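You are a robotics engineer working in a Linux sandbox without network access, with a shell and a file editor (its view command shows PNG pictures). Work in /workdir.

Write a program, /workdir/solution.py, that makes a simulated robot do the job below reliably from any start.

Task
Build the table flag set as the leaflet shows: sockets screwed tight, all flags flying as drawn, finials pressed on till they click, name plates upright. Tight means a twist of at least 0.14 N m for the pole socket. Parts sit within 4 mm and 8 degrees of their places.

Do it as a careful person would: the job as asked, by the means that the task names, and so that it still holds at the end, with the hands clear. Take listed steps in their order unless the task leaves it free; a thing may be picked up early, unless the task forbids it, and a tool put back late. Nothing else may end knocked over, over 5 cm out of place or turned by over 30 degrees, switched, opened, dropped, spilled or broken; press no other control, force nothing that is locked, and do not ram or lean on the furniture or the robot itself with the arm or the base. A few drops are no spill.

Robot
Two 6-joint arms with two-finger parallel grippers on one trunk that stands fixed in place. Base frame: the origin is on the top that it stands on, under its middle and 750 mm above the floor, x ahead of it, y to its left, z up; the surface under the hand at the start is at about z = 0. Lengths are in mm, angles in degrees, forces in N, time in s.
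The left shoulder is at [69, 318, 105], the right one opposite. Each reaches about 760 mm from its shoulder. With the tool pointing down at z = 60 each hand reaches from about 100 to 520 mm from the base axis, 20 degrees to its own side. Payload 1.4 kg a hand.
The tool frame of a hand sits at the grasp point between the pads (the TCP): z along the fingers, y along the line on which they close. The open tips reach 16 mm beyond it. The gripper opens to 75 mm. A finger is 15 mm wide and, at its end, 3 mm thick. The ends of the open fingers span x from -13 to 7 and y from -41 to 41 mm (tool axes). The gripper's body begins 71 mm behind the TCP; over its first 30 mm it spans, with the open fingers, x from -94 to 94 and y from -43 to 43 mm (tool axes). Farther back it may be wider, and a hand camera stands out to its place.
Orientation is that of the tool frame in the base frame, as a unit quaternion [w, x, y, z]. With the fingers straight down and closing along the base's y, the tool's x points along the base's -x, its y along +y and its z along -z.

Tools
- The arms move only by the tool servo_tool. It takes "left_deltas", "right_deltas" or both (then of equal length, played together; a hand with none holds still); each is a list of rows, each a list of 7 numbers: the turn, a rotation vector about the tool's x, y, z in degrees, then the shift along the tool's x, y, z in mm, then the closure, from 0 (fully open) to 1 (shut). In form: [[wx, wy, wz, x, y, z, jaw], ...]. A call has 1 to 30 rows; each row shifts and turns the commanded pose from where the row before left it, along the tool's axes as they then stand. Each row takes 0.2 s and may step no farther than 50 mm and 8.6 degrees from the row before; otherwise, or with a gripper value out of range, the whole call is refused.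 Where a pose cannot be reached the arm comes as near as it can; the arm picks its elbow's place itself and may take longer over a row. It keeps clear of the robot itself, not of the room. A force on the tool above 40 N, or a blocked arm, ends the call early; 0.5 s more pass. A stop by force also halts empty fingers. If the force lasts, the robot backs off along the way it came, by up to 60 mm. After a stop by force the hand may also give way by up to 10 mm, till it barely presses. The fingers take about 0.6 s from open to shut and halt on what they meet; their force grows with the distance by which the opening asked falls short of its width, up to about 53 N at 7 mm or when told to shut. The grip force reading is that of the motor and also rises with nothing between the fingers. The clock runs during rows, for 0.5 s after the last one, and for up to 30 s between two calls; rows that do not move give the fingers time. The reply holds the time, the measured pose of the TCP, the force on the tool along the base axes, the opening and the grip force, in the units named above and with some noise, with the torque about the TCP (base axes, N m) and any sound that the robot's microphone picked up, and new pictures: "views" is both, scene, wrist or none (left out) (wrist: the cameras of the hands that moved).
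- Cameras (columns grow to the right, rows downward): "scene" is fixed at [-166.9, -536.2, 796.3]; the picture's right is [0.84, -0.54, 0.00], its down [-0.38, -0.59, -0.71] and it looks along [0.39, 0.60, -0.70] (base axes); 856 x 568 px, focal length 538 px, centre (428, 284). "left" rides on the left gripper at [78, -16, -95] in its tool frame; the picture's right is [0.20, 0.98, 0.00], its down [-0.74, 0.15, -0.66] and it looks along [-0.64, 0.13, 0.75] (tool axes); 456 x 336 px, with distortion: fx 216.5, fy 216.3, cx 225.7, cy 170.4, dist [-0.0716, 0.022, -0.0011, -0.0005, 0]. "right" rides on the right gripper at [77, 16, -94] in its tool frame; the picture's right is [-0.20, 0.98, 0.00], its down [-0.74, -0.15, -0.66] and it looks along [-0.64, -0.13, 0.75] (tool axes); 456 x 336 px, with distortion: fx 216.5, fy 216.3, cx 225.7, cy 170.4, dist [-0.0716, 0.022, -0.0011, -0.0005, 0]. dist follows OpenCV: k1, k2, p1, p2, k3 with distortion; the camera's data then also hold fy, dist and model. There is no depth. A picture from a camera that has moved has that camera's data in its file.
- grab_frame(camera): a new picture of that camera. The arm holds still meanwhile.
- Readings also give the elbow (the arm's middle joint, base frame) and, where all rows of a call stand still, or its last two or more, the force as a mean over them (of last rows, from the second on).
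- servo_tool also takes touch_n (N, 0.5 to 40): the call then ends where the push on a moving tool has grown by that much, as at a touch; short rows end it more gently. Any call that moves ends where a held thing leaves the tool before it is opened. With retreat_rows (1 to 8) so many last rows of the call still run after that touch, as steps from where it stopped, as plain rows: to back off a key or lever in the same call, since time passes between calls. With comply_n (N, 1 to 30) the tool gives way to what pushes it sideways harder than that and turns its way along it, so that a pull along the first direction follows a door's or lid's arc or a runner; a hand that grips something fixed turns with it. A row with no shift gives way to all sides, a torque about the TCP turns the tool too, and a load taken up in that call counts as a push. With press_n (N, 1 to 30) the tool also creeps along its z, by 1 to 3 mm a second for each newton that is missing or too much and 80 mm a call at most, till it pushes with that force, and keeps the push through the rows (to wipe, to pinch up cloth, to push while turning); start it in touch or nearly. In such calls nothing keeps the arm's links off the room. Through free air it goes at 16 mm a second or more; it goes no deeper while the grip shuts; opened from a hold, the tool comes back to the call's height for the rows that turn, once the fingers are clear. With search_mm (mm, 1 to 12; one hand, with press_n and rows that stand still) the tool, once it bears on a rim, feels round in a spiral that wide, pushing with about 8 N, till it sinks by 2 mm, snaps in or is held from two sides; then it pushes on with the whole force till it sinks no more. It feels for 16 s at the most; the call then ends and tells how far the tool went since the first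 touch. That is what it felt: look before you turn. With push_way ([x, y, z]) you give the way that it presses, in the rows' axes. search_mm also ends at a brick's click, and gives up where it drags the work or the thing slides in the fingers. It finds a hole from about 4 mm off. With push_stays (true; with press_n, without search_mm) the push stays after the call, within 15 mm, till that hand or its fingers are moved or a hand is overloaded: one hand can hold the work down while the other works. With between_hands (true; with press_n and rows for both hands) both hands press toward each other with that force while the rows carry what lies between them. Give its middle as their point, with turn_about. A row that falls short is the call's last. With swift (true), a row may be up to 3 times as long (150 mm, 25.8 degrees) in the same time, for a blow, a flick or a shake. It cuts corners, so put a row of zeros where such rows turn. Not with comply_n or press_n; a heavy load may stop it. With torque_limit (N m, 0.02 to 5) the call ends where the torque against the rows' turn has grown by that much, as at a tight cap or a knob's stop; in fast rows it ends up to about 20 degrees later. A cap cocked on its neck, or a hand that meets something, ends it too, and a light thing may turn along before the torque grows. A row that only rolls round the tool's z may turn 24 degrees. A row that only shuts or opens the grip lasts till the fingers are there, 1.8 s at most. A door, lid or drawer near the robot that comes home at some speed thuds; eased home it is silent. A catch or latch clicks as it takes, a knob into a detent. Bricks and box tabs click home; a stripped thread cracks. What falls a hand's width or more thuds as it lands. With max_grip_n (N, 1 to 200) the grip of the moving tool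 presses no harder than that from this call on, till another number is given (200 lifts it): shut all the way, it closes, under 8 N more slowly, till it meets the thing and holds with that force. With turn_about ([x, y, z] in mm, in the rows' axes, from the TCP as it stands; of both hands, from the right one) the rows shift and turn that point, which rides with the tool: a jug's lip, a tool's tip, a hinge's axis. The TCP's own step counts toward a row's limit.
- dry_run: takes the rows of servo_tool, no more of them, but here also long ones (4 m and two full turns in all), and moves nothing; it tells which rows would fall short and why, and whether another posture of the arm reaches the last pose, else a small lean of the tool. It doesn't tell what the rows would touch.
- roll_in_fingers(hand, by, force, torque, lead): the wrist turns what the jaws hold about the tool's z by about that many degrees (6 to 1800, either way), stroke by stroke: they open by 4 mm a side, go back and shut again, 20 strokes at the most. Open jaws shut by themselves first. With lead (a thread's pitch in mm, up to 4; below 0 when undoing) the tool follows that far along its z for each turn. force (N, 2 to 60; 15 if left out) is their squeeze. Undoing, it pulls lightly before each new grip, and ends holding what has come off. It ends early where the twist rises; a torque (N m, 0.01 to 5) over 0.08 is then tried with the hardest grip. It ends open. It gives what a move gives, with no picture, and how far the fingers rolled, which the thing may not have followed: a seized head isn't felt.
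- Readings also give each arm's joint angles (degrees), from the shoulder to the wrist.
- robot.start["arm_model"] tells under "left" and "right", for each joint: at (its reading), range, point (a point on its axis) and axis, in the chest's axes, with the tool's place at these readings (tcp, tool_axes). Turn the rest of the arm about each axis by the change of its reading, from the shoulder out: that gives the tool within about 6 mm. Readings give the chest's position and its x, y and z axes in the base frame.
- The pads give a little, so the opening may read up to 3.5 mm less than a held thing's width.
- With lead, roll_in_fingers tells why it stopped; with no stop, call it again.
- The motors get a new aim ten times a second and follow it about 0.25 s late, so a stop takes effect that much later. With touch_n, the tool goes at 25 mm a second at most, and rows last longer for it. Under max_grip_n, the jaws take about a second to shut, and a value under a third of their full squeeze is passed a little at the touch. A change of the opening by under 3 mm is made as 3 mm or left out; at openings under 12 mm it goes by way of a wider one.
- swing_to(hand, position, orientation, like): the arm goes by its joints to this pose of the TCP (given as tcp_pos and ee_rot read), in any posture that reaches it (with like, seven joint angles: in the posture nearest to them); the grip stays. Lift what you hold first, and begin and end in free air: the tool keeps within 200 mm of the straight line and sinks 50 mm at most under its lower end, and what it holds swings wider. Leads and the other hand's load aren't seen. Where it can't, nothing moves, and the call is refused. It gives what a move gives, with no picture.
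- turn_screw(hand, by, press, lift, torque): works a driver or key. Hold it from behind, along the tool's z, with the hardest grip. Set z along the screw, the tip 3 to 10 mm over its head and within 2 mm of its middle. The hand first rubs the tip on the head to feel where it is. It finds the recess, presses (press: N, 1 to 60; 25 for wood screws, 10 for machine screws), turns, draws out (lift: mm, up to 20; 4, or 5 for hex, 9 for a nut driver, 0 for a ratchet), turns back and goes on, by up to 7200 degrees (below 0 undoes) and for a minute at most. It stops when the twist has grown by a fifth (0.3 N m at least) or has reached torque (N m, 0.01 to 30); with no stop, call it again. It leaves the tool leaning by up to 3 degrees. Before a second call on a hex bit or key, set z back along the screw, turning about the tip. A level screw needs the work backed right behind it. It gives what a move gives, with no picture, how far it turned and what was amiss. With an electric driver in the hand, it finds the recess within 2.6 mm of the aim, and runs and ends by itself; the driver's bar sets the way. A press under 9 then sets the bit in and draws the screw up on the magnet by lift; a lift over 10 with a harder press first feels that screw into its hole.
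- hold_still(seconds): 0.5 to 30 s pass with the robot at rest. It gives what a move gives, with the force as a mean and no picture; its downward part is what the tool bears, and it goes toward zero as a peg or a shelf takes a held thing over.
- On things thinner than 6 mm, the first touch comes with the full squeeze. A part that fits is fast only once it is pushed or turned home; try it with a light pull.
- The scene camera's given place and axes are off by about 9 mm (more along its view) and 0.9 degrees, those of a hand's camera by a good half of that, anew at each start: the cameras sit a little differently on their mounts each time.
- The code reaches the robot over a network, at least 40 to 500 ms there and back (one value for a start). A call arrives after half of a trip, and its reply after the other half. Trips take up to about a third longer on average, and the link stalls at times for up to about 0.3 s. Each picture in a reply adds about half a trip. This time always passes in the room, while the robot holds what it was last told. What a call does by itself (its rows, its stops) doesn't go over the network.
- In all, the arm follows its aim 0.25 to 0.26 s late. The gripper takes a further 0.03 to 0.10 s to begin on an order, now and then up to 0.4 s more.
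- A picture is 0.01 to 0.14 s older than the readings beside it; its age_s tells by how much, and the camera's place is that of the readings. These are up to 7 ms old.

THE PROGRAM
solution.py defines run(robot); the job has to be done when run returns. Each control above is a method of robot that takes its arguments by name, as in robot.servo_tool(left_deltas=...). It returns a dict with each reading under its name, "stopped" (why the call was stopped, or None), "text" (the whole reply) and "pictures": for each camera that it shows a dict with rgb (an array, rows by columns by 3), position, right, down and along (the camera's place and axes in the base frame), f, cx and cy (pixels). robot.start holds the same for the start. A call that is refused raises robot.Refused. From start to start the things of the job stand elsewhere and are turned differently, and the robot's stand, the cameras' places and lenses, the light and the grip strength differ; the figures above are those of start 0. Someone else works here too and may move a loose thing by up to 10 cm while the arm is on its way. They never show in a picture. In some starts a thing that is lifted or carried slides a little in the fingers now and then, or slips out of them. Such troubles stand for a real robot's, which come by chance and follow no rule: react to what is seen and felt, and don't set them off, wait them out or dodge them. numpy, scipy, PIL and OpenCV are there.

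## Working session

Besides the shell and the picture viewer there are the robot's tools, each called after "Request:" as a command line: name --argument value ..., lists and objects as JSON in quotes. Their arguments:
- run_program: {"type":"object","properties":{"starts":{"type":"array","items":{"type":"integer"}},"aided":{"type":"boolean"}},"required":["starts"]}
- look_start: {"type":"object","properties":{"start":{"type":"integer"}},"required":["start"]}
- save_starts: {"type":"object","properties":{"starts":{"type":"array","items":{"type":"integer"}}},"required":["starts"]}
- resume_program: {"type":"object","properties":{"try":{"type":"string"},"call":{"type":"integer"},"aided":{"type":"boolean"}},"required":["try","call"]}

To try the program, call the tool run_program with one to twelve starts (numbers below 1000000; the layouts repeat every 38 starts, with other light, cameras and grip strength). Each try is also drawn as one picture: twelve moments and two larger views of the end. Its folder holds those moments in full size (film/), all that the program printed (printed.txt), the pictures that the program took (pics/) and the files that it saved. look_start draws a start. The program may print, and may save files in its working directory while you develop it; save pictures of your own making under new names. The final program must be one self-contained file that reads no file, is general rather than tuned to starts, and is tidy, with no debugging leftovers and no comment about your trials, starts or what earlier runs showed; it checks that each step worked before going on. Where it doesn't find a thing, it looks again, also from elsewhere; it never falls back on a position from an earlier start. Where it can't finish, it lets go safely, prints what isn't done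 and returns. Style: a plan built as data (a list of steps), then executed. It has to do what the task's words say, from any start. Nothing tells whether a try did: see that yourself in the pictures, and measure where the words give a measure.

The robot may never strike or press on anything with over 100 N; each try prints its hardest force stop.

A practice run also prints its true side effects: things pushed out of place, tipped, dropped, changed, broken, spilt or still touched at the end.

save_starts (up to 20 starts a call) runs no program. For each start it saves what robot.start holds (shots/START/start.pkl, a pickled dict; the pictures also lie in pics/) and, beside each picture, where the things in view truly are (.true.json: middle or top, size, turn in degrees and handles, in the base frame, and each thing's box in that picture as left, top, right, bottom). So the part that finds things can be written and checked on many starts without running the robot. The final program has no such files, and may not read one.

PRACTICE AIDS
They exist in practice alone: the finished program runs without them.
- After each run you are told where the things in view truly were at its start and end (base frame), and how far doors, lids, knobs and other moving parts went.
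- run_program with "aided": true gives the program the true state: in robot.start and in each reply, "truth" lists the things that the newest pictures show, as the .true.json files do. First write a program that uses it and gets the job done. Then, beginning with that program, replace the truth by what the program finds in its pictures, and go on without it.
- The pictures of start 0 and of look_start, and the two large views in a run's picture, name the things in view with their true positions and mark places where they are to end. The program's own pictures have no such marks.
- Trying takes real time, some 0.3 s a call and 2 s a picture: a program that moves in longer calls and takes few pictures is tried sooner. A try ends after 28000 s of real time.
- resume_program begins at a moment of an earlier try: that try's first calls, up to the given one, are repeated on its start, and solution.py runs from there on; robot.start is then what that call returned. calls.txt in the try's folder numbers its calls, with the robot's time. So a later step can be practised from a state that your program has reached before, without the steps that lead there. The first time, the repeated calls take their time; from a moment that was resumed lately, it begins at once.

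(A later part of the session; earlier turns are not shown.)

```bash
cd /workdir && grep -n "def fit_thing" -A22 src/h_search.py && grep -n "def fit_outline" -A60 src/d_vision.py
```

```text
83:def fit_thing(kind, start, views, others, slack=None, reaches=(7, 4, 3, 2), pivot=None):
84-    """The thing with its outline fitted to the views, scored from 0 to about 1 by edges and colours."""
85-    slack = (5, 5, 5) + (min(15, 800 / kind.size.max()),) * 3 if slack is None else slack
86-    near = [other for other in others if other.distance(carry(start, [kind.middle]))[0] < 200 and other.kind is not LEAFLET]
87-    blockers = [piece for other in near for piece in other.pieces()]
88-    fit = fit_outline(kind.drawn, start, views, slack, blockers, reaches, pivot=kind.middle if pivot is None else pivot)
89-    colours = agreement(kind, fit.pose[None], views)[0] if kind.colours else fit.support
90-    return Thing(kind, fit.pose, float(np.sqrt(fit.support * max(colours, 0.01)) * ramp(fit.count, 0, 30)), fit.support if fit.count > 12 else np.nan)
91-
92-
93-def right_way_round(thing, views, others):
94-    """The best of the poses in which a thing with much the same outline could be lying."""
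95-    if thing.kind in FLAGS:
96-        flips = [shift(49, 0, 30) @ turn(axis, 180) @ shift(-49, 0, -30) for axis in (X, Y, Z)]
97-    elif thing.kind is BASE:
98-        flips = [shift(x) @ turn(Z, half_turn) for x in (0, -12, 12, -24, 24) for half_turn in (0, 180)][1:]
99-    elif thing.kind in (BOARD, POLE_BOARD, FLAG_BOARD):
100-        flips = [turn(Z, 90)]
101-    else:
102-        flips = [shift(*thing.kind.middle) @ turn(X, 180) @ shift(*-thing.kind.middle)]
103-    return max([thing] + [fit_thing(thing.kind, thing.pose @ flip, views, others) for flip in flips], key=Thing.merit)
104-
105-
211:def fit_outline(solids, start, views, slack, blockers=(), reaches=(6, 3, 2), prior=None, pivot=(0, 0, 0)):
212-    """Moves solids from the start pose till their outline lies on the pictures' edges.
213-
214-    slack is how far (mm and degrees, outer axes, round the pivot) the pose may be from the prior.
215-    The fit's support is the share of the outline that lies on an edge."""
216-    T, prior, about = start, start if prior is None else prior, shift(*pivot)
217-    weights = np.concatenate([1 / np.asarray(slack, float) ** 2, np.repeat([1 / view.sway ** 2 for view in views], 3)])
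218-    state, result = np.zeros(len(weights)), Fit(start, spread=np.asarray(slack, float))
219-    for reach in reaches:
220-        rows, edges, strengths = [], [], []
221-        for k, view in enumerate(views):
222-            outline = trace(solids, T, view, blockers)
223-            if len(outline.points) < 4:
224-                continue
225-            find_edges(outline, solids, view, reach + (1 if len(views) > 1 else 0))
226-            motion = outline_motion(outline, T, view, (T @ about)[:3, 3])
227-            rows.append(np.zeros((len(motion), len(weights))))
228-            rows[-1][:, :6], rows[-1][:, 6 + 3 * k:9 + 3 * k] = motion, motion[:, :3]
229-            edges.append(outline.edges)
230-            strengths.append(outline.strengths)
231-        if not rows:
232-            return Fit(T, spread=result.spread)
233-        rows, edges, strengths = map(np.concatenate, (rows, edges, strengths))
234-        away = np.concatenate([offset(T @ about, prior @ about), np.zeros(3 * len(views))])
235-        state[:6] = 0
236-        for blur in np.geomspace(reach / 1.6, max(0.45, reach / 5), 6):
237-            belief = strengths * np.exp(-0.5 * ((edges - (rows @ state)[:, None]) / blur) ** 2)
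238-            trust = belief.sum(1) / (belief.sum(1) + 0.15)
239-            target = (belief * edges).sum(1) / (belief.sum(1) + 1e-9)
240-            weighted = rows.T * (trust / (1.5 * blur) ** 2)
241-            normal = weighted @ rows + np.diag(weights)
242-            state = np.linalg.solve(normal, weighted @ target - weights * away)
243-        T = nudge(T @ about, state[:6]) @ inverse(about)
244-        close = (strengths * np.exp(-0.5 * ((edges - (rows @ state)[:, None]) / 0.8) ** 2)).max(1)
245-        result = Fit(T, float(np.minimum(close / 0.45, 1).mean()), len(rows), np.sqrt(np.diag(np.linalg.inv(normal))[:6]))
246-    return result
247-
248-
249-def best_shift(solids, T, views, reach):
250-    """The pose moved, by up to reach and without turning, to where the outline of the solids lies best on the views' edges."""
251-    steps = np.arange(-reach, reach + 0.1, reach / 20)
252-    moves = np.column_stack(grid(steps, steps, steps))
253-    worth = -0.06 * (length(moves) / reach) ** 2
254-    for view in views:
255-        bare = copy.copy(view)
256-        bare.covers = []
257-        outline = trace(solids, T, bare, ())
258-        if len(outline.points) > 8:
259-            middle = carry(T, outline.points).mean(0)
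260-            slides = view.pixels(middle + moves) - view.pixels([middle])
261-            span = int(min(np.abs(slides).max(), 40)) + 1
262-            pixels = outline.pixels[:, None] + np.column_stack(grid(*[np.arange(-span, span + 1)] * 2))[:, ::-1]
263-            across, along = (length(sample(view.rgb, pixels + way[:, None]).astype(np.float32) - sample(view.rgb, pixels - way[:, None]))
264-                             for way in (0.8 * outline.normals, outline.normals[:, ::-1] * (0.8, -0.8)))
265-            slope = np.maximum(across - along, 0)
266-            votes = (slope / (slope + 0.08 * (length(sample(view.rgb, pixels).astype(np.float32)) + 60)) - 0.2) * sample(view.open, pixels) / 255
267-            scores = cv2.dilate(np.float32(votes.mean(0).reshape(2 * span + 1, -1)), np.ones((1 + 2 * (len(views) > 1),) * 2, np.uint8))
268-            worth += sample(cv2.GaussianBlur(scores, (0, 0), 0.6), (slides + span).reshape(len(steps), -1, 2)).ravel()
269-    return shift(*moves[worth.argmax()]) @ T
```

```bash
cd /workdir && cat feas.py && cat off.py && cat fake.py | head -70 && cat tend.py && cat src/g_planning.py | sed -n 1,75p
```

```text
# feas.py [starts]: plans the whole job offline from the cell as it was after taking stock
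import sys,glob,re,off
from off import *
def first(start):
    d=sorted(glob.glob(f'/workdir/runs/03[3-9]_start{start}')+glob.glob(f'/workdir/runs/0[4-9]?_start{start}'))
    for r in d:
        for fn in sorted(glob.glob(r+'/ck_*.pkl')):
            c=pickle.load(open(fn,'rb'))
            if 'screw' in c[4]:
                cell=load(r.split('/')[-1],c[2]); cell.zones=[]; cell.troubles=0
                for a in cell.arms: a.shunned=[]; a.stale=0; a.read=mirrored(PARKED,a.side)-a.build.zero; a.width=a.opening=75
                return cell
ERR={SOCKET:socket_errand,POLE:pole_errand,FINIAL:finial_errand,**{f:flag_errand for f in FLAGS},**{p:plate_errand for p in PLATES}}
def final(cell,kind,k):
    return {SOCKET:seat(cell,STUDS[k],SOCKET_SEATED),POLE:seat(cell,STUDS[k],POLE_SEATED),FINIAL:leaning_top(cell,k)@shift(z=-9)}.get(kind,seat(cell,STUDS[k],COLLAR_TOP) if kind in FLAGS else seat(cell,SLOTS[k%2],PLATE_SEATED))
def simulate(cell,hook=None):
    out=[]
    for step in make_plan():
        if not step.kind: continue
        kind,k=step.kind,step.place
        for t in cell.loose(kind):
            if kind in (SOCKET,FINIAL,POLE): t.pose=squared_up(t.pose)
        e=easiest(cell,[ERR[kind](cell,t,k) for t in cell.loose(kind)]); th=e.thing; s=''
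        for n in range(4):
            m=next_move(cell,e,th,len(e.rests))
            if m is None:
                s+='X'+('p' if not holds(cell,e,th) else 'g')+str(th.middle()[:2].round().astype(int))
                if hook: hook(cell,e)
                break
            s+=m.arm.name[0]+(f'{m.cost:.0f}' if n==0 else '')
            if m.resting is None: break
            th.pose=m.resting
        th.pose=final(cell,kind,k); cell.mounted[kind,k]=th
        if kind is SOCKET:
            try: a,g=best_stroke(cell,th); s+=f'/{len(g)}' if len(g)<15 else ''
            except Trouble: s+='/Xs'
        if kind in FLAGS:
            for a in (8,-8):
                try: best_push(cell,k,a,0)
                except Trouble: s+='/Xpush'
        out.append(kind.name[:2]+':'+s)
    return out
if __name__=='__main__':
    for s in map(int,sys.argv[1:]):
        t=time.time(); cell=first(s)
        if cell: print(s,s%38,' '.join(simulate(cell)),f'{time.time()-t:.0f}s',flush=True)
# off.load(run, ck) -> the cell as checkpointed, without a robot
import S,pickle,time
from S import *
np.set_printoptions(precision=1,suppress=True,linewidth=170)
def _named():
    out={}
    for k,v in vars(S).items():
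        if isinstance(v,type) and v.__module__=='S' or isinstance(v,(Kind,Thing,Grips)): out[k]=v
        elif isinstance(v,(tuple,list)) and v and isinstance(v[0],(Kind,Thing,Grips)): out.update({f'{k}{i}':x for i,x in enumerate(v)})
    return out
def load(run,ck):
    named=_named(); named['robot']=None
    class U(pickle.Unpickler):
        def persistent_load(s,k): return named[k]
    with open(f'/workdir/runs/{run}/ck_{ck:04d}.pkl','rb') as f:
        pickle.load(f); cell,state=U(f).load()
    cell.busy=None; cell.zones=[]; cell.lost=getattr(cell,'lost',set()); cell.troubles=getattr(cell,'troubles',0)
    for a in cell.arms: a.riders=getattr(a,'riders',{}); a.shunned=getattr(a,'shunned',[]); a.heard=''; a.stale=getattr(a,'stale',0); a.arrived=getattr(a,'arrived',None)
    return cell
# a kinematic stand-in for the robot (no contacts), to try code paths offline from a checkpoint
import build; build.build((),'S.py')
from off import *
import S,copy
RGB={'mahogany':(95,50,40),'brass':(170,125,35),'steel':(135,135,138),'wood':(185,155,105),'pale':(200,200,195),'sleeve':(200,200,195),'red':(170,25,25),'blue':(25,45,130),'black':(20,20,20),'grey':(105,110,115),'grip':(45,45,45),None:(150,130,100)}
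class Fake:
    class Refused(Exception): pass
    def __init__(s,cell):
        s.cell=cell; s.n=0; s.clock=0; s.rng=np.random.default_rng(0); s.shots=[]; s.slide=None
        s.world=[Thing(t.kind,t.pose.copy()) for t in cell.things[3:] if t is not UNSEEN and t.kind.name!='leaflet']
        s.cmd={a.name:links(a.stated_root,a.aim)[6] for a in cell.arms}; s.q={a.name:a.read.copy() for a in cell.arms}; s.way={a.name:a.way.copy() for a in cell.arms}
        s.w={a.name:a.width for a in cell.arms}; s.held={a.name:None for a in cell.arms}; s.err={a.name:np.eye(4) for a in cell.arms}; s.faces={}
        cell.robot=s
        for a in cell.arms:
            a.robot=s
            if a.held: t=min(s.world,key=lambda t:np.abs(t.pose-a.held.pose).sum()); s.held[a.name]=(t,inverse(s.tool(a))@t.pose)
    def tool(s,a): return s.err[a.name]@a.frames(a.build.true_joints(s.q[a.name],s.way[a.name]))[6]
    def reply(s,**k):
        r=dict(clock=s.clock,stopped=None,text='',heard='snap',**k); s.n+=1
        for a in s.cell.arms:
            q,m,n=s.q[a.name],-a.side,a.name
            r.update({n+'_joint angles':[m*q[0],q[1],0,q[2],q[3],m*q[4]+90,m*q[5]],n+'_tcp_pos':links(a.stated_root,q)[6,:3,3],n+'_gripper_width':s.w[n],n+'_wrist_force':[0,0,0],n+'_wrist_torque':[0,0,0],n+'_grasp_force':0})
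        return r
    def move(s,a):
        n=a.name; aim=solve_joints(a.stated_root,s.cmd[n]); assert np.isfinite(aim).all(); f=friction(aim); new=np.clip(s.q[n],aim-f,aim+f)
        s.way[n]=np.clip(s.way[n]+(new-s.q[n])/.15,-1,1); s.q[n]=new
        if s.held[n]: s.held[n][0].pose=s.tool(a)@s.held[n][1]
    def dry_run(s,**k): return dict(text='')
    def swing_to(s,hand,position,orientation,like):
        a=next(a for a in s.cell.arms if a.name==hand); s.cmd[hand]=pose(Rotation.from_quat(np.roll(orientation,-1)).as_matrix(),position); s.move(a); s.clock+=1.5; return s.reply()
    def servo_tool(s,views=None,**k):
        a=next(a for a in s.cell.arms if a.name+'_deltas' in k); n=a.name; rows=k[n+'_deltas']; s.clock+=.2*len(rows)+.9
        for row in rows:
            s.cmd[n]=twist(untwist(s.cmd[n]@twist(row[3:6]+row[:3]))); s.move(a); w=75*(1-row[6])
            if w==0 and not s.held[n] and s.w[n]>1:
                pad=carry(s.tool(a),[(-2,0,8)]); t=min((t for t in s.world if t.kind in PARTS),key=lambda t:t.distance(pad)[0])
                if t.distance(pad)[0]<3:
                    at=inverse(s.tool(a))@t.pose
                    if s.slide is not None: at=shift(-2,0,7)@twist(s.slide)@shift(2,0,-7)@at
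                    s.held[n]=(t,at); s.w[n]=a.grips.width if 0 else {POLE:7.1,SOCKET:17,FINIAL:14.5}.get(t.kind,3.5 if t.kind in PLATES else 14)
            if w>0: s.held[n]=None
            if not s.held[n]: s.w[n]=w
        return s.reply(pictures={n:s.picture(a)} if views else {})
    def picture(s,a):
        cam=inverse(s.tool(a)@a.build.camera); im=np.full((336*2,456*2,3),160,np.uint8); items=[p for t in s.world for p in t.pieces()]
        for b in s.cell.arms: items+=gripper_pieces(s.tool(b),s.w[b.name])
        def order(p): mid=carry(p[1],[p[0].middle])[0]; return -length(carry(cam,[mid])[0])-1000*(p[0].radius>95 and p[0].high[2]<25)
        for solid,T in sorted(items,key=order):
            if solid is PALM: continue
            if id(solid) not in s.faces: h=ConvexHull(solid.corners); s.faces[id(solid)]=(h.simplices,h.equations[:,:3])
            tri,nor=s.faces[id(solid)]; c=carry(cam@T,solid.corners); nc=nor@(cam@T)[:3,:3].T; nw=nor@T[:3,:3].T
            for t,n1,n2 in zip(tri,nc,nw):
                p=c[t]
                if n1@p[0]<0 and p[:,2].max()>21:
                    if p[:,2].min()<20: p=clip_near(p)
                    u=(p[:,:2]/p[:,2:]*216.5+(225.7,170.4))*2+.5
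                    cv2.fillConvexPoly(im,cv2.convexHull(np.round(u*8).astype(np.int32)),[float(x*(.85+.25*n2@(.5,.4,.75))) for x in RGB[solid.colour]],cv2.LINE_8,3)
        im=cv2.GaussianBlur(cv2.resize(im,(456,336),interpolation=cv2.INTER_AREA),(0,0),.7)/a.gains+s.rng.normal(0,2.5,(336,456,3))
        s.shots.append(np.clip(im,0,255).astype(np.uint8)); return dict(rgb=s.shots[-1],f=216.5,cx=225.7,cy=170.4)
def start(run,ck):
    cell=load(run,ck); return cell,Fake(cell)
# tend.py RUN [names]: last known truth of things
import sys,glob,pickle
for d in sorted(glob.glob(f'/workdir/runs/{sys.argv[1]}_start*')):
    try: L=pickle.load(open(d+'/log.pkl','rb'))['calls']
    except Exception: continue
    last={}
    for n,k,r in L:
        T=r.get('truth')
        if not T: continue
        if not isinstance(T,list): T=sum([v if isinstance(v,list) else v['things'] for v in T.values()],[])
        for t in T:
            if any(x in t['name'] for x in sys.argv[2:]) and 'yaw' in t: last[t['name']]=(t['centre'],t['yaw'],t['tilt'])
    print(d[-11:],last)


# ---------------------------------------------------------------- keeping clear

FAR = 30.0  # clearances beyond this all count the same
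TRAVEL_MARGIN = 14.0
RETREATS = ((0, 35), (40, 0), (0, 80), (40, 60), (90, 0), (0, 140), (90, 120))  # back along the fingers, and up
JOINT_WEIGHTS = np.array([1.3, 1.3, 1.1, 1, 1, 0.9])


def cheap_first(items, costs, most):
    order = np.argsort(costs)[:min(most, np.isfinite(costs).sum())]
    return items[order], costs[order]


def gap_to_things(balls, things):
    """For each set of balls (..., n, 4), the least gap to the table and the things."""
    flat = balls.reshape(-1, 4)
    gaps = np.minimum(flat[:, 2] - flat[:, 3], FAR)
    lows, highs = (flat[:, :3] - flat[:, 3:] - FAR).T.copy(), (flat[:, :3] + flat[:, 3:] + FAR).T.copy()
    low_all, high_all = lows.min(1), highs.max(1)
    for thing in things:
        low, high = thing.bounds()
        if (low < high_all).all() and (high > low_all).all():
            near = np.flatnonzero(np.all([(lows[k] < high[k]) & (highs[k] > low[k]) for k in range(3)], 0))
            if len(near):
                gaps[near] = np.minimum(gaps[near], thing.distance(flat[near, :3]) - flat[near, 3])
    return gaps.reshape(balls.shape[:-1]).min(-1)


def gap_between(some, others):
    apart = length(some[..., :, None, :3] - others[..., None, :, :3]) - some[..., :, None, 3] - others[..., None, :, 3]
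    return apart.min((-1, -2))


class Space:
    """The room that one arm has: things stand in it, and the other arm keeps still in the given posture."""

    def __init__(self, arm, things, other, other_joints, hand, skip=()):
        self.arm, self.things, self.hand = arm, things, hand
        rough = other.hand(other.width, skip)[2 * len(FINGER_BALLS) - 1:]
        self.other = np.concatenate([other.body(other_joints), moved_balls(other.frames(other_joints)[6], np.concatenate([rough, FINGER_HULL]))])

    def gaps(self, q):
        """For each posture, the least gap to what stands round the arm, and that to itself or to a posture that it must avoid."""
        q = np.atleast_2d(q)
        if len(q) > 400:
            return np.concatenate([self.gaps(part) for part in np.array_split(q, len(q) // 300 + 1)])
        frames, body = self.arm.frames(q), self.arm.body(q)
        tool, wrist = frames[:, 6], carry(inverse(self.arm.build.root), frames[:, 4, :3, 3])
        hand, guarded = moved_balls(tool, self.hand), moved_balls(tool, GUARDED_HULL)
        rough = np.concatenate([hand[:, 2 * len(FINGER_BALLS)::2], hand[:, 2 * len(FINGER_BALLS) + len(HAND_BALLS)][:, None],
                                moved_balls(tool, FINGER_HULL)], 1)
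        outer = [gap_to_things(np.concatenate([hand, body[:, 4:]], 1), self.things), gap_between(np.concatenate([rough, body[:, 6:]], 1), self.other) - 10]
        own = [gap_between(rough, body[:, :12]) - 4, gap_between(guarded, body[:, 2:3]), gap_between(guarded, GUARDED_FEET),
               gap_between(guarded, self.other[:3]) - 36, 1.5 * (q[:, 2] - 25), length(wrist[:, :2]) - 60]  # the last two: the elbow stretched, the wrist over the first joint
        shunned = [2 * (length((q - posture) * JOINT_WEIGHTS) - 10) for posture in self.arm.shunned]
        return np.column_stack([np.min(outer, 0), np.min(own + shunned, 0)])

    def clearance(self, q):
        return self.gaps(q).min(1)

    def route(self, start, goal, margin=TRAVEL_MARGIN):
        """Postures through which the arm gets from start to goal in straight lines of its joints, or None."""
        arm, ends = self.arm, np.array([start, goal])
        end_tools, end_gaps = arm.frames(ends)[:, 6], self.gaps(ends)

        def advance(a, b):
            """How far the way from one posture to another is free."""
            line = np.linspace(a, b, int(np.abs(a - b).max() / 1.6) + 3)
            for first in range(0, len(line), 24):
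                tools = arm.frames(line[first:first + 24])[:, 6]
                away = length(tools[:, None, :3, 3] - end_tools[:, :3, 3]) + 50 * length(tools[:, None, :3, Z] - end_tools[:, :3, Z])
                tight = (self.gaps(line[first:first + 24]) < np.minimum(margin, (end_gaps - 1.5 + 0.12 * away[..., None]).min(1))).any(1)
                if tight.any():
```

```bash
cd /workdir && sed -n 260,533p src/l_handling.py
```

```text
# ---------------------------------------------------------------- pushing with a fingertip

POKES = np.array([turn(Z, towards) @ turn(Y, 180 - tilt) @ turn(Z, roll)
                  for towards in range(0, 360, 20) for tilt in (10, 20, 30, 42, 55) for roll in range(0, 360, 30)])
POKE_RISE, SHOVE = 25.0, 45.0


def touching_poses(faces, postures, dip):
    """For each posture of the shut fingers, the tool's poses as their tips touch upright faces, dipped that far below the top.

    A face's frame sits on its top edge, and its y points the way of the push."""
    tips = moved_balls(postures, SHUT_FINGERS)
    sunk = -dip - (tips[..., 2] - tips[..., 3]).min(-1)
    tips[..., 2] += sunk[:, None]
    dipped = np.sqrt(np.maximum(tips[..., 3] ** 2 - np.maximum(tips[..., 2], 0) ** 2, 0))
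    along, ahead = faces[:, :3, X], faces[:, :3, Y]
    reach = np.where(dipped[..., None] > 0, tips[..., :3] @ ahead.T + dipped[..., None], -np.inf).max(1) + 0.6
    middle = np.average(tips[..., :3], 1, np.broadcast_to(dipped[..., None], tips[..., :3].shape)) @ along.T
    return pose(postures[:, None, :3, :3], faces[:, :3, 3] - middle[..., None] * along - reach[..., None] * ahead + sunk[:, None, None] * UP)


def best_poke(space, paths, most):
    """The cost and the posture of the best of these paths of the tool; only the so many that are easiest to reach are looked at."""
    costs = (180 - lean(paths[:, 0])) / 25 + reach_costs(space.arm, paths.reshape(-1, 4, 4), POKE_RISE).reshape(paths.shape[:2]).max(1)
    paths, costs = cheap_first(paths, costs, most)
    for tools in np.swapaxes(paths, 0, 1):
        free = np.isfinite(costs)
        costs[free] += room_costs(space, tools[free], POKE_RISE) / paths.shape[1]
    return (costs.min(), pose(paths[costs.argmin(), 0, :3, :3])) if len(costs) else (np.inf, None)


def poke(arm, tools):
    """Comes down to the first pose of a path, pushes along it, and leaves upward."""
    arm.glide(tools[0], 6)
    arm.follow(arm.postures(tools[1:]))
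    print("    pushed", offset(arm.tool, tools[-1]))
    arm.glide(shift(*(6 * unit(tools[-2, :3, 3] - tools[-1, :3, 3]) + 2 * UP)) @ arm.tool, 4)
    arm.glide(shift(z=POKE_RISE) @ arm.tool, 8)
    withdraw(arm, 22)


def best_shove(cell, errand):
    """An arm, a path of its tool and the way that a lying thing then goes, for a push to where it is easier to take."""
    thing, others, choices = errand.thing, cell.others(errand.thing), []
    body = carry(thing.pose, thing.kind.solids[0].corners)
    middle, top, height = body.mean(0), body[:, Z].max(), np.ptp(body[:, Z])
    points = np.pad(np.concatenate([thing.kind.corners, thing.kind.balls[:, :3]]), ((0, 0), (0, 1)))
    for face in turn(Z, np.arange(0, 360, 20)):
        way = face[:3, Y]
        slides = pose(position=np.outer(np.linspace(0, SHOVE, 8), way))
        gaps = gap_to_things(moved_balls(shift(z=3) @ slides @ thing.pose, points), others)
        if gaps.min() < min(gaps[0], 1) - 0.7:
            continue
        behind, found = ((middle - body) @ way).max(), []
        faces = shift(*middle[:2], top) @ face @ shift(y=np.array([-behind - 4, SHOVE - height / 2]))
        for dip, arm in itertools.product((height - 3.5, height - 7, height - 10.5), cell.free_arms()):
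            if dip > 1.5 and not any(np.isfinite(cost) for cost, *_ in found if dip < height - 4):
                paths = touching_poses(faces, POKES, dip)
                tips = moved_balls(paths, SHUT_FINGERS)
                paths = paths[(gap_to_things(tips, others).min(1) > 1.5) & (gap_to_things(tips[:, 0], [thing]) > 1)]
                found.append((*best_poke(cell.space(arm, work_hand(arm, 0), [thing]), paths, 300), dip, arm) if len(paths) else (np.inf,))
        cost, *best = min(found, key=lambda choice: choice[0], default=(np.inf,))
        if np.isfinite(cost):
            posture, dip, arm = best
            shoved = Thing(thing.kind, slides[-1] @ thing.pose)
            room = min(other.distance(shoved.middle()[None] + 20 * UP)[0] for other in others if other.kind not in (SOCKET, FINIAL))
            cost += min([14] + [costs.min() for *_, costs in holds(cell, errand, shoved)]) - min(room, 70) / 12 + (height - dip) / 4 + cell.rng.random()
            first, last = touching_poses(faces, posture[None], dip)[0]
            choices.append((cost, arm, nudge(first, offset(last, first) * np.r_[0, eased(14)][:, None]), slides[-1]))
            print("      shove", heading(face, Y), cost, arm.name, dip, room)
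    return min(choices, key=lambda choice: choice[0])[1:] if choices else None


def shove(cell, errand, views):
    """Pushes a thing that no hand gets round to where there is more room; tells whether a finger got to it."""
    thing, choice = errand.thing, best_shove(cell, errand)
    if not choice:
        return False
    (arm, tools, slide), before = choice, thing.middle()
    print("    shove", arm.name, before, slide[:3, 3], 180 - lean(tools[0]))
    cell.go(arm, arm.postures(shift(z=POKE_RISE) @ tools[0]), 0)
    confirm(cell, thing, arm.look(), views)
    tools = shift(*thing.middle() - before) @ tools
    arm.line_up(shift(z=14) @ tools[0], -UP, 1.5, 2)
    thing.pose, thing.missed = slide @ thing.pose, ()
    poke(arm, tools)
    return True


# ---------------------------------------------------------------- getting a part into the right grip

@dataclass
class Errand:
    """A thing that is to get to a goal.

    move(arm, grips, grasps, costs) gives the cheapest Move there, or None. rests are the ways to leave the thing
    on the table between two grips, from the last to the first: its pose, and the leans at which it may be let go."""
    thing: Thing
    grips: tuple
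    rise: float
    move: callable
    rests: tuple = ()


LIFT, LOW_LIFT = 35.0, 20.0
LYING_LEANS = (0, -11, 10, -22, 20)


def holds(cell, errand, thing):
    """The ways in which the thing is held or could be taken, as (arm, grips, grasps, costs)."""
    arm = cell.holder(thing)
    if arm:
        return [(arm, arm.grips, arm.grasp[None], np.zeros(1))]
    rise = errand.rise if thing is errand.thing else LIFT
    options = [(arm, grips, *pick_options(cell, arm, thing, grips, rise, [errand.thing])) for arm in cell.arms for grips in errand.grips]
    return [option for option in options if len(option[2])]


def free_spots(cell, thing):
    """Places on the bare table for a thing, far apart, those with most room and nearest to the base first."""
    room = np.min([other.distance(cell.bare + 5 * UP) for other in cell.others(thing)], 0) - min(thing.kind.size.max() / 2, 50)
    worth = np.minimum(room, 55) - 0.06 * length(cell.bare - cell.base.middle()) - 0.12 * np.abs(cell.bare[:, X] - 290)
    worth[room < 10] = -np.inf
    while np.isfinite(worth.max()):
        spot = cell.bare[worth.argmax()]
        worth[length(cell.bare - spot) < 70] = -np.inf
        yield spot


def resting_moves(cell, thing, options, rest, leans, drop=0.5):
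    """Moves that leave a thing on the table in a certain way, at one free spot after the other."""
    is_round = abs(thing.kind.size[X] - thing.kind.size[Y]) < 1
    upright = is_round and lean(rest) < 10
    spins = np.arange(0, 360, 15) if is_round and not upright and cell.holder(thing) else [0]
    riders = cell.holder(thing).riders if cell.holder(thing) else {}
    corners = np.concatenate([thing.kind.corners] + [carry(at, rider.kind.corners) for rider, at in riders.items()])
    for spot in itertools.islice(free_spots(cell, thing), 8):
        for yaws in np.split(np.arange(0, 360, 15), 1 if upright else 4):
            yaw, tilt, spin = grid(yaws, leans, spins)
            goals = shift(*spot) @ turn(Z, yaw) @ turn(Y, tilt) @ rest @ turn(Z, spin)
            goals[:, 2, 3] += drop - carry(goals, corners)[..., 2].min(1)
            free = gap_to_things(moved_balls(shift(z=12) @ goals, thing.kind.balls), cell.others(thing)) > 9
            move = cheapest(cheapest_move(cell, arm, thing, grips, grasps, costs, goals[free], (tilt[free] / 12) ** 2, LIFT)
                            for arm, grips, grasps, costs in options)
            if move:
                move.resting = shift(*spot) @ turn(Z, yaw[np.abs(goals - move.goal).sum((1, 2)).argmin()]) @ rest
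                yield move


def next_move(cell, errand, thing, stops):
    """The first move of a cheap way to the goal with at most so many stops on the table, at the cost of the whole way."""
    options = holds(cell, errand, thing)
    found = [cheapest(errand.move(*option) for option in options)]
    for later, (rest, leans) in enumerate(errand.rests[:stops] if options else ()):
        if any(found):
            break
        for move in itertools.islice(resting_moves(cell, errand.thing, options, rest, leans), 8):
            onward = next_move(cell, errand, Thing(thing.kind, move.resting), later)
            if onward:
                move.cost += onward.cost + 3
                found.append(move)
            if len(found) > (3 if thing is errand.thing else 1):
                break
    return cheapest(found)


def easiest(cell, errands):
    """Of the errands for parts that are all alike, the one whose part is in hand, or else the one that costs least."""
    def cost(errand):
        move = next_move(cell, errand, errand.thing, len(errand.rests))
        return (move.cost if move else 50) + 6 * errand.thing.tries

    errands = [errand for errand in errands if cell.holder(errand.thing)] or errands
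    return min(errands, key=cost) if len(errands) > 1 else errands[0]


def any_grip(arm, grips, grasps, costs):
    """The move of an errand that has no goal but to get the thing into a hand."""
    return Move(costs.min(), arm, grips, grasps[costs.argmin()], np.eye(4)) if len(costs) else None


def best_meeting(cell, giver, errand, away):
    """A posture in which an arm holds out a thing that it carries, and the other arm's move with it, which begins with a shift away."""
    thing, taker, count, found = errand.thing, cell.other(giver), 4000, []
    carried, tools = giver.load()[thing], pose(Rotation.random(count, cell.rng).as_matrix())
    tools[:, :3, 3] = cell.rng.uniform((200, -60, 140), (380, 60, 280), (count, 3)) - tools[:, :3, :3] @ carry(carried, [thing.kind.middle])[0]
    tools, costs = cheap_first(tools, reach_costs(giver, tools, 0) + 2 * giver.side * tools[:, Y, Z] + 2 * cell.rng.random(count), 300)
    for tool, cost in list(zip(*cheap_first(tools, np.where(cell.space(giver).clearance(giver.solve(tools)) > 20, costs, np.inf), 80))):
        for grips in errand.grips:
            space = cell.space(taker, gripper_balls(taker.side, grips.opening), [thing], giver.solve(tool))
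            takes = tool @ carried @ np.array([grips.tools, shift(*away) @ grips.tools])
            free, costs = cheap_first(np.arange(len(grips.tools)), grips.costs + reach_costs(taker, takes[0], 0) + reach_costs(taker, takes[1], 0), 100)
            for some in takes:
                free, costs = cheap_first(free, costs + room_costs(space, some[free], 0), 100)
            move = errand.move(taker, grips, grips.tools[free], cost + costs)
            found += [(giver.solve(tool), move)] * bool(move)
        if len(found) > 20:
            break
    if not found:
        raise Trouble(f"both hands don't get to the {thing.kind.name}")
    return min(found, key=lambda meeting: meeting[1].cost)


def meet(cell, giver, errand, away=(0, 0, 0)):
    """Has the other hand grip a thing that one hand carries; that one is then busy holding it still."""
    thing, (posture, move) = errand.thing, best_meeting(cell, giver, errand, away)
    print("    meet", giver.name, move.cost, move.grips.width, move.grasp[:3, 3])
    cell.go(giver, posture)
    check_grip(giver)
    cell.busy, taker = giver, move.arm
    views = [cell.look_at(thing.middle(), 190, skip=[thing], elevation=35)]
    views.append(cell.look_at(thing.middle(), 190, skip=[thing], apart_from=views, elevation=35))
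    cell.go(taker, taker.postures(thing.pose @ move.grasp @ shift(z=-APPROACH)), move.grips.opening)
    views = [view.behind(giver) for view in views + [taker.look()]]
    seen = max((fit_thing(thing.kind, start, views, cell.others(thing), (5, 5, 5, 4, 4, 4))
                for start in (thing.pose, best_shift(thing.kind.drawn, thing.pose, views, 14))), key=lambda seen: seen.score)
    print(f"    offered {seen.score:.2f} {seen.support:.2f}", offset(seen.pose, thing.pose))
    if not seen.support > 0.5:
        raise Trouble(f"the {thing.kind.name} is not where the {giver.name} hand holds it out")
    thing.pose = seen.pose
    take_hold(taker, thing, move)


def hand_over(cell, giver):
    """Of two hands that grip the same load, has the busy one let go and leave."""
    let_go(giver)
    withdraw(giver, 50)
    cell.busy = cell.other(giver)
    cell.park(giver)
    cell.busy = None
    check_grip(cell.other(giver))


def fetch(cell, kind, errand_for, k):
    """Gets a part of a kind into a hand, if need be by way of the table, so that it can go to place k; gives that move."""
    for arm in cell.arms:
        if arm.held is not None and arm.held.kind is not kind:
            put_away(cell, arm)
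    errand = easiest(cell, [errand_for(cell, thing, k) for thing in cell.loose(kind)])
    thing = errand.thing
    thing.tries += 1
    helps = 0
    for _ in range(12):
        holder = cell.holder(thing)
        if not holder:
            views = locate(cell, thing)
            thing.pose = squared_up(thing.pose) if kind in (SOCKET, FINIAL, POLE) else thing.pose
        move = next_move(cell, errand, thing, len(errand.rests))
        if (not move or len(thing.missed) > 1) and not holder and helps < 5 and (kind in (SOCKET, FINIAL) or lean(thing.pose) > 45):
            helps += 1
            if shove(cell, errand, views) or lay_down_pole(cell, thing):
                continue
        if not move:
            raise Trouble(f"no way is found to move the {kind.name}")
        print(f"    move: {move.arm.name} cost {move.cost:.1f} w {move.grips.width} grasp at", move.grasp[:3, 3], f"tilt {180 - lean(move.grasp):.0f} goal", move.goal[:3, 3], f"lean {lean(move.goal):.0f}")
        if not holder:
            pick(cell, thing, move, views, errand.rise)
        elif move.resting is None:
            return move
        else:
            set_down(cell, move, LIFT)
    raise Trouble(f"the {kind.name} can't be got into a fit grip")


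def put_away(cell, arm):
    """Leaves what a hand holds on the table: in a way in which it rests, or else as it hangs from the fingers."""
    kind, options = arm.held.kind, [(arm, arm.grips, arm.grasp[None], np.zeros(1))]
    hanging = shift(z=10) @ pose((turn(Y, np.array([120, 240, 150, 210, 180])) @ inverse(arm.grasp))[:, :3, :3]) @ shift(*-kind.middle)
    for drop, rest in (*itertools.product((0.5, 5, 12), kind.rests[:0:-1] if kind is POLE else kind.rests[::-1]), *itertools.product((2, 15, 35), hanging)):
        for move in resting_moves(cell, arm.held, options, rest, LYING_LEANS, drop):
            return set_down(cell, move, LIFT)
    raise Trouble(f"there is no place to leave the {kind.name}")
```

```bash
cd /workdir && cat > t102.py <<'E'
# plate moves by layout: cost for several limits of back
import build; build.build((),'S.py')
import sys,S
from feas import *
def errand(cell,plate,k,backs):
    back, half_turn = grid(backs, (0, 180))
    goals = seat(cell, SLOTS[k], SLOT_TOP) @ turn(X, back) @ shift(z=PLATE_SEATED - SLOT_TOP) @ turn(Z, half_turn)
    return Errand(plate,(PLATE_GRIPS,),LIFT,lambda arm,grips,grasps,costs: cheapest_move(cell, arm, plate, grips, grasps, costs, goals, (back / 6) ** 2, LIFT),[(plate.kind.rests[0], [0])])
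for s in map(int,sys.argv[1:]):
    cell=first(s)
    if not cell: continue
    for step in make_plan():
        if step.kind and step.kind not in PLATES:
            th=cell.loose(step.kind)[0]; th.pose=final(cell,step.kind,step.place); cell.mounted[step.kind,step.place]=th
    out=[]
    for k in (0,1):
        th=cell.all(PLATES[k])[0]
        for backs in ((0,3,5.5,8,11),(0,2.5,4.5)):
            e=errand(cell,th,k,backs); m=next_move(cell,e,th,0)
            if m is None: out.append('   none       '); continue
            sp=cell.space(m.arm,work_hand(m.arm,18),[th]); up=[]
            b=lean(inverse(cell.base.pose)@m.goal)
            for nb in (3,):
                T=seat(cell,SLOTS[k],SLOT_TOP); g=T@turn(X,min(nb,b)-b)@inverse(T)@m.goal
                up.append(sp.clearance(m.arm.solve(g@m.grasp))[0])
            out.append(f'{m.arm.name[0]}{m.cost:4.1f} b{b:4.1f} r{up[0]:3.0f}')
        th.pose=final(cell,PLATES[k],k); cell.mounted[PLATES[k],k]=th; out.append('||')
    print(s,s%38,' '.join(out),flush=True)
E
(python t102.py $(seq 40 58) > /tmp/a.txt 2>&1 &) ; sleep 3; python t102.py $(seq 59 77) > /tmp/b.txt 2>&1; sleep 5; cat /tmp/a.txt /tmp/b.txt
```

```text
40 2 r 2.8 b 8.0 r  2 r 4.2 b 4.5 r  5 || r 2.8 b 5.5 r  5 r 2.8 b 4.5 r  5 ||
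41 3 r 3.2 b 5.5 r  4 r 3.5 b 4.5 r  4 || r 2.1 b 5.5 r  7 r 2.2 b 4.5 r  7 ||
42 4 r 3.5 b 8.0 r  3 r 4.2 b 4.5 r  5 || r 2.3 b 5.5 r  8 r 2.2 b 4.5 r  8 ||
43 5 r 9.2 b 5.5 r  4 r 9.4 b 4.5 r  7 || r 5.6 b 3.0 r  7 r 5.3 b 2.5 r  6 ||
44 6 r 3.2 b 5.5 r  4 r 3.5 b 4.5 r  4 || r 4.6 b 8.0 r  0 r 6.6 b 4.5 r  7 ||
45 7 r 3.2 b 5.5 r  4 r 3.6 b 4.5 r  4 || r 3.1 b 5.5 r  4 r 3.2 b 4.5 r  7 ||
46 8 r 3.3 b 5.5 r  3 r 3.6 b 4.5 r  4 || r 1.8 b 5.5 r  8 r 1.9 b 4.5 r  8 ||
47 9 r 3.5 b 5.5 r  4 r 3.8 b 4.5 r  4 || r 3.2 b 8.0 r  2 r 3.9 b 4.5 r  2 ||
48 10 r 3.0 b 5.5 r  4 r 3.4 b 4.5 r  4 || r 1.9 b 5.5 r  8 r 1.9 b 4.5 r  8 ||
49 11 r 2.8 b 5.5 r  4 r 3.2 b 4.5 r  4 || r 1.7 b 5.5 r  8 r 1.8 b 4.5 r  8 ||
50 12 r 3.5 b 8.0 r  3 r 4.0 b 4.5 r  4 || r 2.1 b 5.5 r  8 r 2.1 b 4.5 r  8 ||
51 13 r 3.4 b 5.5 r  3 r 3.9 b 4.5 r  3 || r 3.1 b 8.0 r  2 r 3.7 b 4.5 r  4 ||
52 14 r 4.1 b 5.5 r  3 r 4.1 b 4.5 r  3 || r 3.6 b 3.0 r  8 r 3.6 b 4.5 r  8 ||
53 15 r 3.7 b 5.5 r  5 r 4.2 b 4.5 r  5 || r 3.4 b 8.0 r -4 r 3.4 b 4.5 r  7 ||
54 16 r 7.8 b 8.0 r  2 r 8.6 b 4.5 r  2 || r 3.0 b 8.0 r  2 r 3.7 b 4.5 r  3 ||
55 17 r 5.9 b 5.5 r  4 r 6.4 b 4.5 r  7 || r 3.6 b 3.0 r  8 r 3.6 b 2.5 r  7 ||
56 18 r 4.0 b 5.5 r  5 r 4.4 b 4.5 r  5 || r 3.1 b 8.0 r  1 r 3.4 b 4.5 r  7 ||
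57 19 r 3.8 b 5.5 r  5 r 4.2 b 4.5 r  5 || r 3.3 b 3.0 r  8 r 3.2 b 4.5 r  8 ||
58 20 r16.4 b 3.0 r  3 r13.5 b 4.5 r  6 ||    none           none        ||
59 21 r 3.3 b 5.5 r  3 r 3.5 b 4.5 r  4 || r 1.9 b 5.5 r  8 r 1.9 b 4.5 r  8 ||
60 22 r 3.4 b 5.5 r  3 r 3.9 b 4.5 r  3 || r 2.9 b 8.0 r  2 r 3.2 b 4.5 r  7 ||
61 23 r 2.9 b 5.5 r  4 r 3.2 b 4.5 r  4 || r 2.6 b 5.5 r  8 r 2.4 b 4.5 r  8 ||
62 24 r 3.3 b 5.5 r  4 r 3.6 b 4.5 r  4 || r 4.9 b 8.0 r -3 r 7.0 b 4.5 r  2 ||
63 25 r14.9 b 5.5 r  6 r16.5 b 4.5 r  6 || r 3.9 b 8.0 r  2 r 4.3 b 4.5 r  3 ||
64 26 r 4.7 b 8.0 r  4 r 4.9 b 4.5 r  5 || r 1.9 b 5.5 r  8 r 2.0 b 4.5 r  8 ||
65 27 r 5.2 b 8.0 r  4 r 5.9 b 4.5 r  7 || r 3.1 b 5.5 r  4 r 3.5 b 4.5 r  4 ||
66 28 r 3.2 b 5.5 r  3 r 3.7 b 4.5 r  3 || r 3.5 b 5.5 r  2 r 3.4 b 4.5 r  7 ||
67 29 r 3.4 b 5.5 r  4 r 3.8 b 4.5 r  4 || r 3.0 b 8.0 r  2 r 3.4 b 4.5 r  7 ||
68 30 r 3.2 b 5.5 r  4 r 3.5 b 4.5 r  4 || r 4.5 b 8.0 r  0 r 6.4 b 4.5 r  7 ||
69 31 r 3.5 b 5.5 r  2 r 4.0 b 4.5 r  2 || r 3.5 b 8.0 r  2 r 3.4 b 4.5 r  7 ||
70 32 r 3.2 b 8.0 r  2 r 3.9 b 4.5 r  3 || r 2.2 b 5.5 r  8 r 2.2 b 4.5 r  8 ||
71 33 r 3.4 b 8.0 r  2 r 4.0 b 4.5 r  4 || r 3.2 b 5.5 r  7 r 3.7 b 4.5 r  7 ||
72 34 r 3.7 b 8.0 r  1 r 4.2 b 4.5 r  4 || r 4.0 b 8.0 r  2 r 5.0 b 4.5 r  7 ||
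73 35 r 3.0 b 8.0 r -2 r 3.5 b 4.5 r  3 || r 3.6 b 5.5 r  7 r 4.0 b 4.5 r  7 ||
75 37 r 3.4 b 5.5 r  2 r 3.9 b 4.5 r  2 || r 3.2 b 5.5 r  7 r 3.1 b 4.5 r  7 ||
76 0 r 8.4 b 5.5 r  3 r 8.5 b 4.5 r  3 || r 4.2 b 3.0 r  7 r 4.0 b 2.5 r  6 ||
77 1 r 3.1 b 8.0 r  2 r 3.5 b 4.5 r  4 || r 2.2 b 5.5 r  8 r 2.2 b 4.5 r  8 ||
```

```bash
cd /workdir && for d in runs/04[012]_start*; do l=$(grep -E "w 3.8 grasp" $d/out.txt 2>/dev/null | grep -oE "lean [0-9]+" | uniq | tr -d 'lean ' | tr '\n' ' '); [ -n "$l" ] && echo "${d#runs/} $l"; done | tr '\n' ';'; echo; for r in 040 041 042; do python tend.py $r "name plate" | sed -E "s/\[[-0-9., ]*, ([0-9.]+)\]/z\1/g; s/ name plate//g" | tr -d "{}'()" | tr '\n' ';'; echo; done
```

```text
040_start66 5 8 6 ;040_start70 8 5 ;040_start71 8 5 6 ;040_start75 5 8 6 8 3 8 6 ;040_start76 6 3 ;040_start77 8 6 3 ;041_start63 8 ;041_start73 8 6 8 6 ;041_start75 5 8 ;041_start77 8 6 ;041_start78 8 5 6 ;042_start63 0 ;042_start79 0 ;042_start80 0 ;042_start81 0 ;042_start82 0 3 ;042_start83 0 ;042_start84 0 ;042_start85 0 ;
040_start63 china: z25.0, 8.0, 0, germany: z25.0, 8.0, 0;040_start66 china: z39.0, 90.0, 0, germany: z39.0, 90.0, 0;040_start67 china: z25.0, 0.0, 0, germany: z25.0, 0.0, 0;040_start68 china: z25.0, -4.0, 0, germany: z25.0, -4.0, 0;040_start69 china: z25.0, -2.0, 0, germany: z25.0, -1.0, 0;040_start70 china: z39.0, -18.0, 8, germany: z39.0, -18.0, 0;040_start71 china: z39.0, 15.0, 0, germany: z39.0, 15.0, 0;040_start72 china: z25.0, 2.0, 0, germany: z25.0, 2.0, 0;040_start73 china: z25.0, -2.0, 0, germany: z25.0, -2.0, 0;040_start75 china: z39.0, 89.0, 0, germany: z44.0, 90.0, 9;040_start76 china: z39.0, 6.0, 0, germany: z39.0, -175.0, 0;040_start77 china: z39.0, -11.0, 8, germany: z39.0, -11.0, 0;
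041_start56 china: z25.0, 0.0, 0, germany: z25.0, 0.0, 0;041_start60 china: z25.0, 0.0, 0, germany: z25.0, 0.0, 0;041_start63 china: z25.0, 8.0, 0, germany: z44.0, 25.0, 10;041_start72 china: z25.0, 2.0, 0, germany: z25.0, 2.0, 0;041_start73 china: z39.0, 29.0, 0, germany: z39.0, 29.0, 0;041_start74 china: z25.0, -8.0, 0, germany: z25.0, -8.0, 0;041_start77 china: z39.0, -11.0, 8, germany: z39.0, -11.0, 0;041_start78 china: z39.0, 118.0, 0, germany: z39.0, -62.0, 0;
042_start56 china: z25.0, 0.0, 0, germany: z25.0, 0.0, 0;042_start60 china: z25.0, 0.0, 0, germany: z25.0, 0.0, 0;042_start63 china: z39.0, 24.0, 0, germany: z39.0, -156.0, 0;042_start72 china: z25.0, 2.0, 0, germany: z25.0, 2.0, 0;042_start74 china: z25.0, -8.0, 0, germany: z25.0, -8.0, 0;042_start79 china: z39.0, 13.0, 0, germany: z39.0, 13.0, 0;042_start80 china: z39.0, 90.0, 0, germany: z43.0, -90.0, 6;042_start81 china: z39.0, 175.0, 0, germany: z39.0, 176.0, 0;042_start82 china: z39.0, -2.0, 0, germany: z2.0, -73.0, 90;042_start83 china: z39.0, 178.0, 0, germany: z39.0, -3.0, 0;042_start84 china: z39.0, -3.0, 0, germany: z39.0, -3.0, 0;042_start85 china: z39.0, 15.0, 0, germany: z39.0, -164.0, 0;
```

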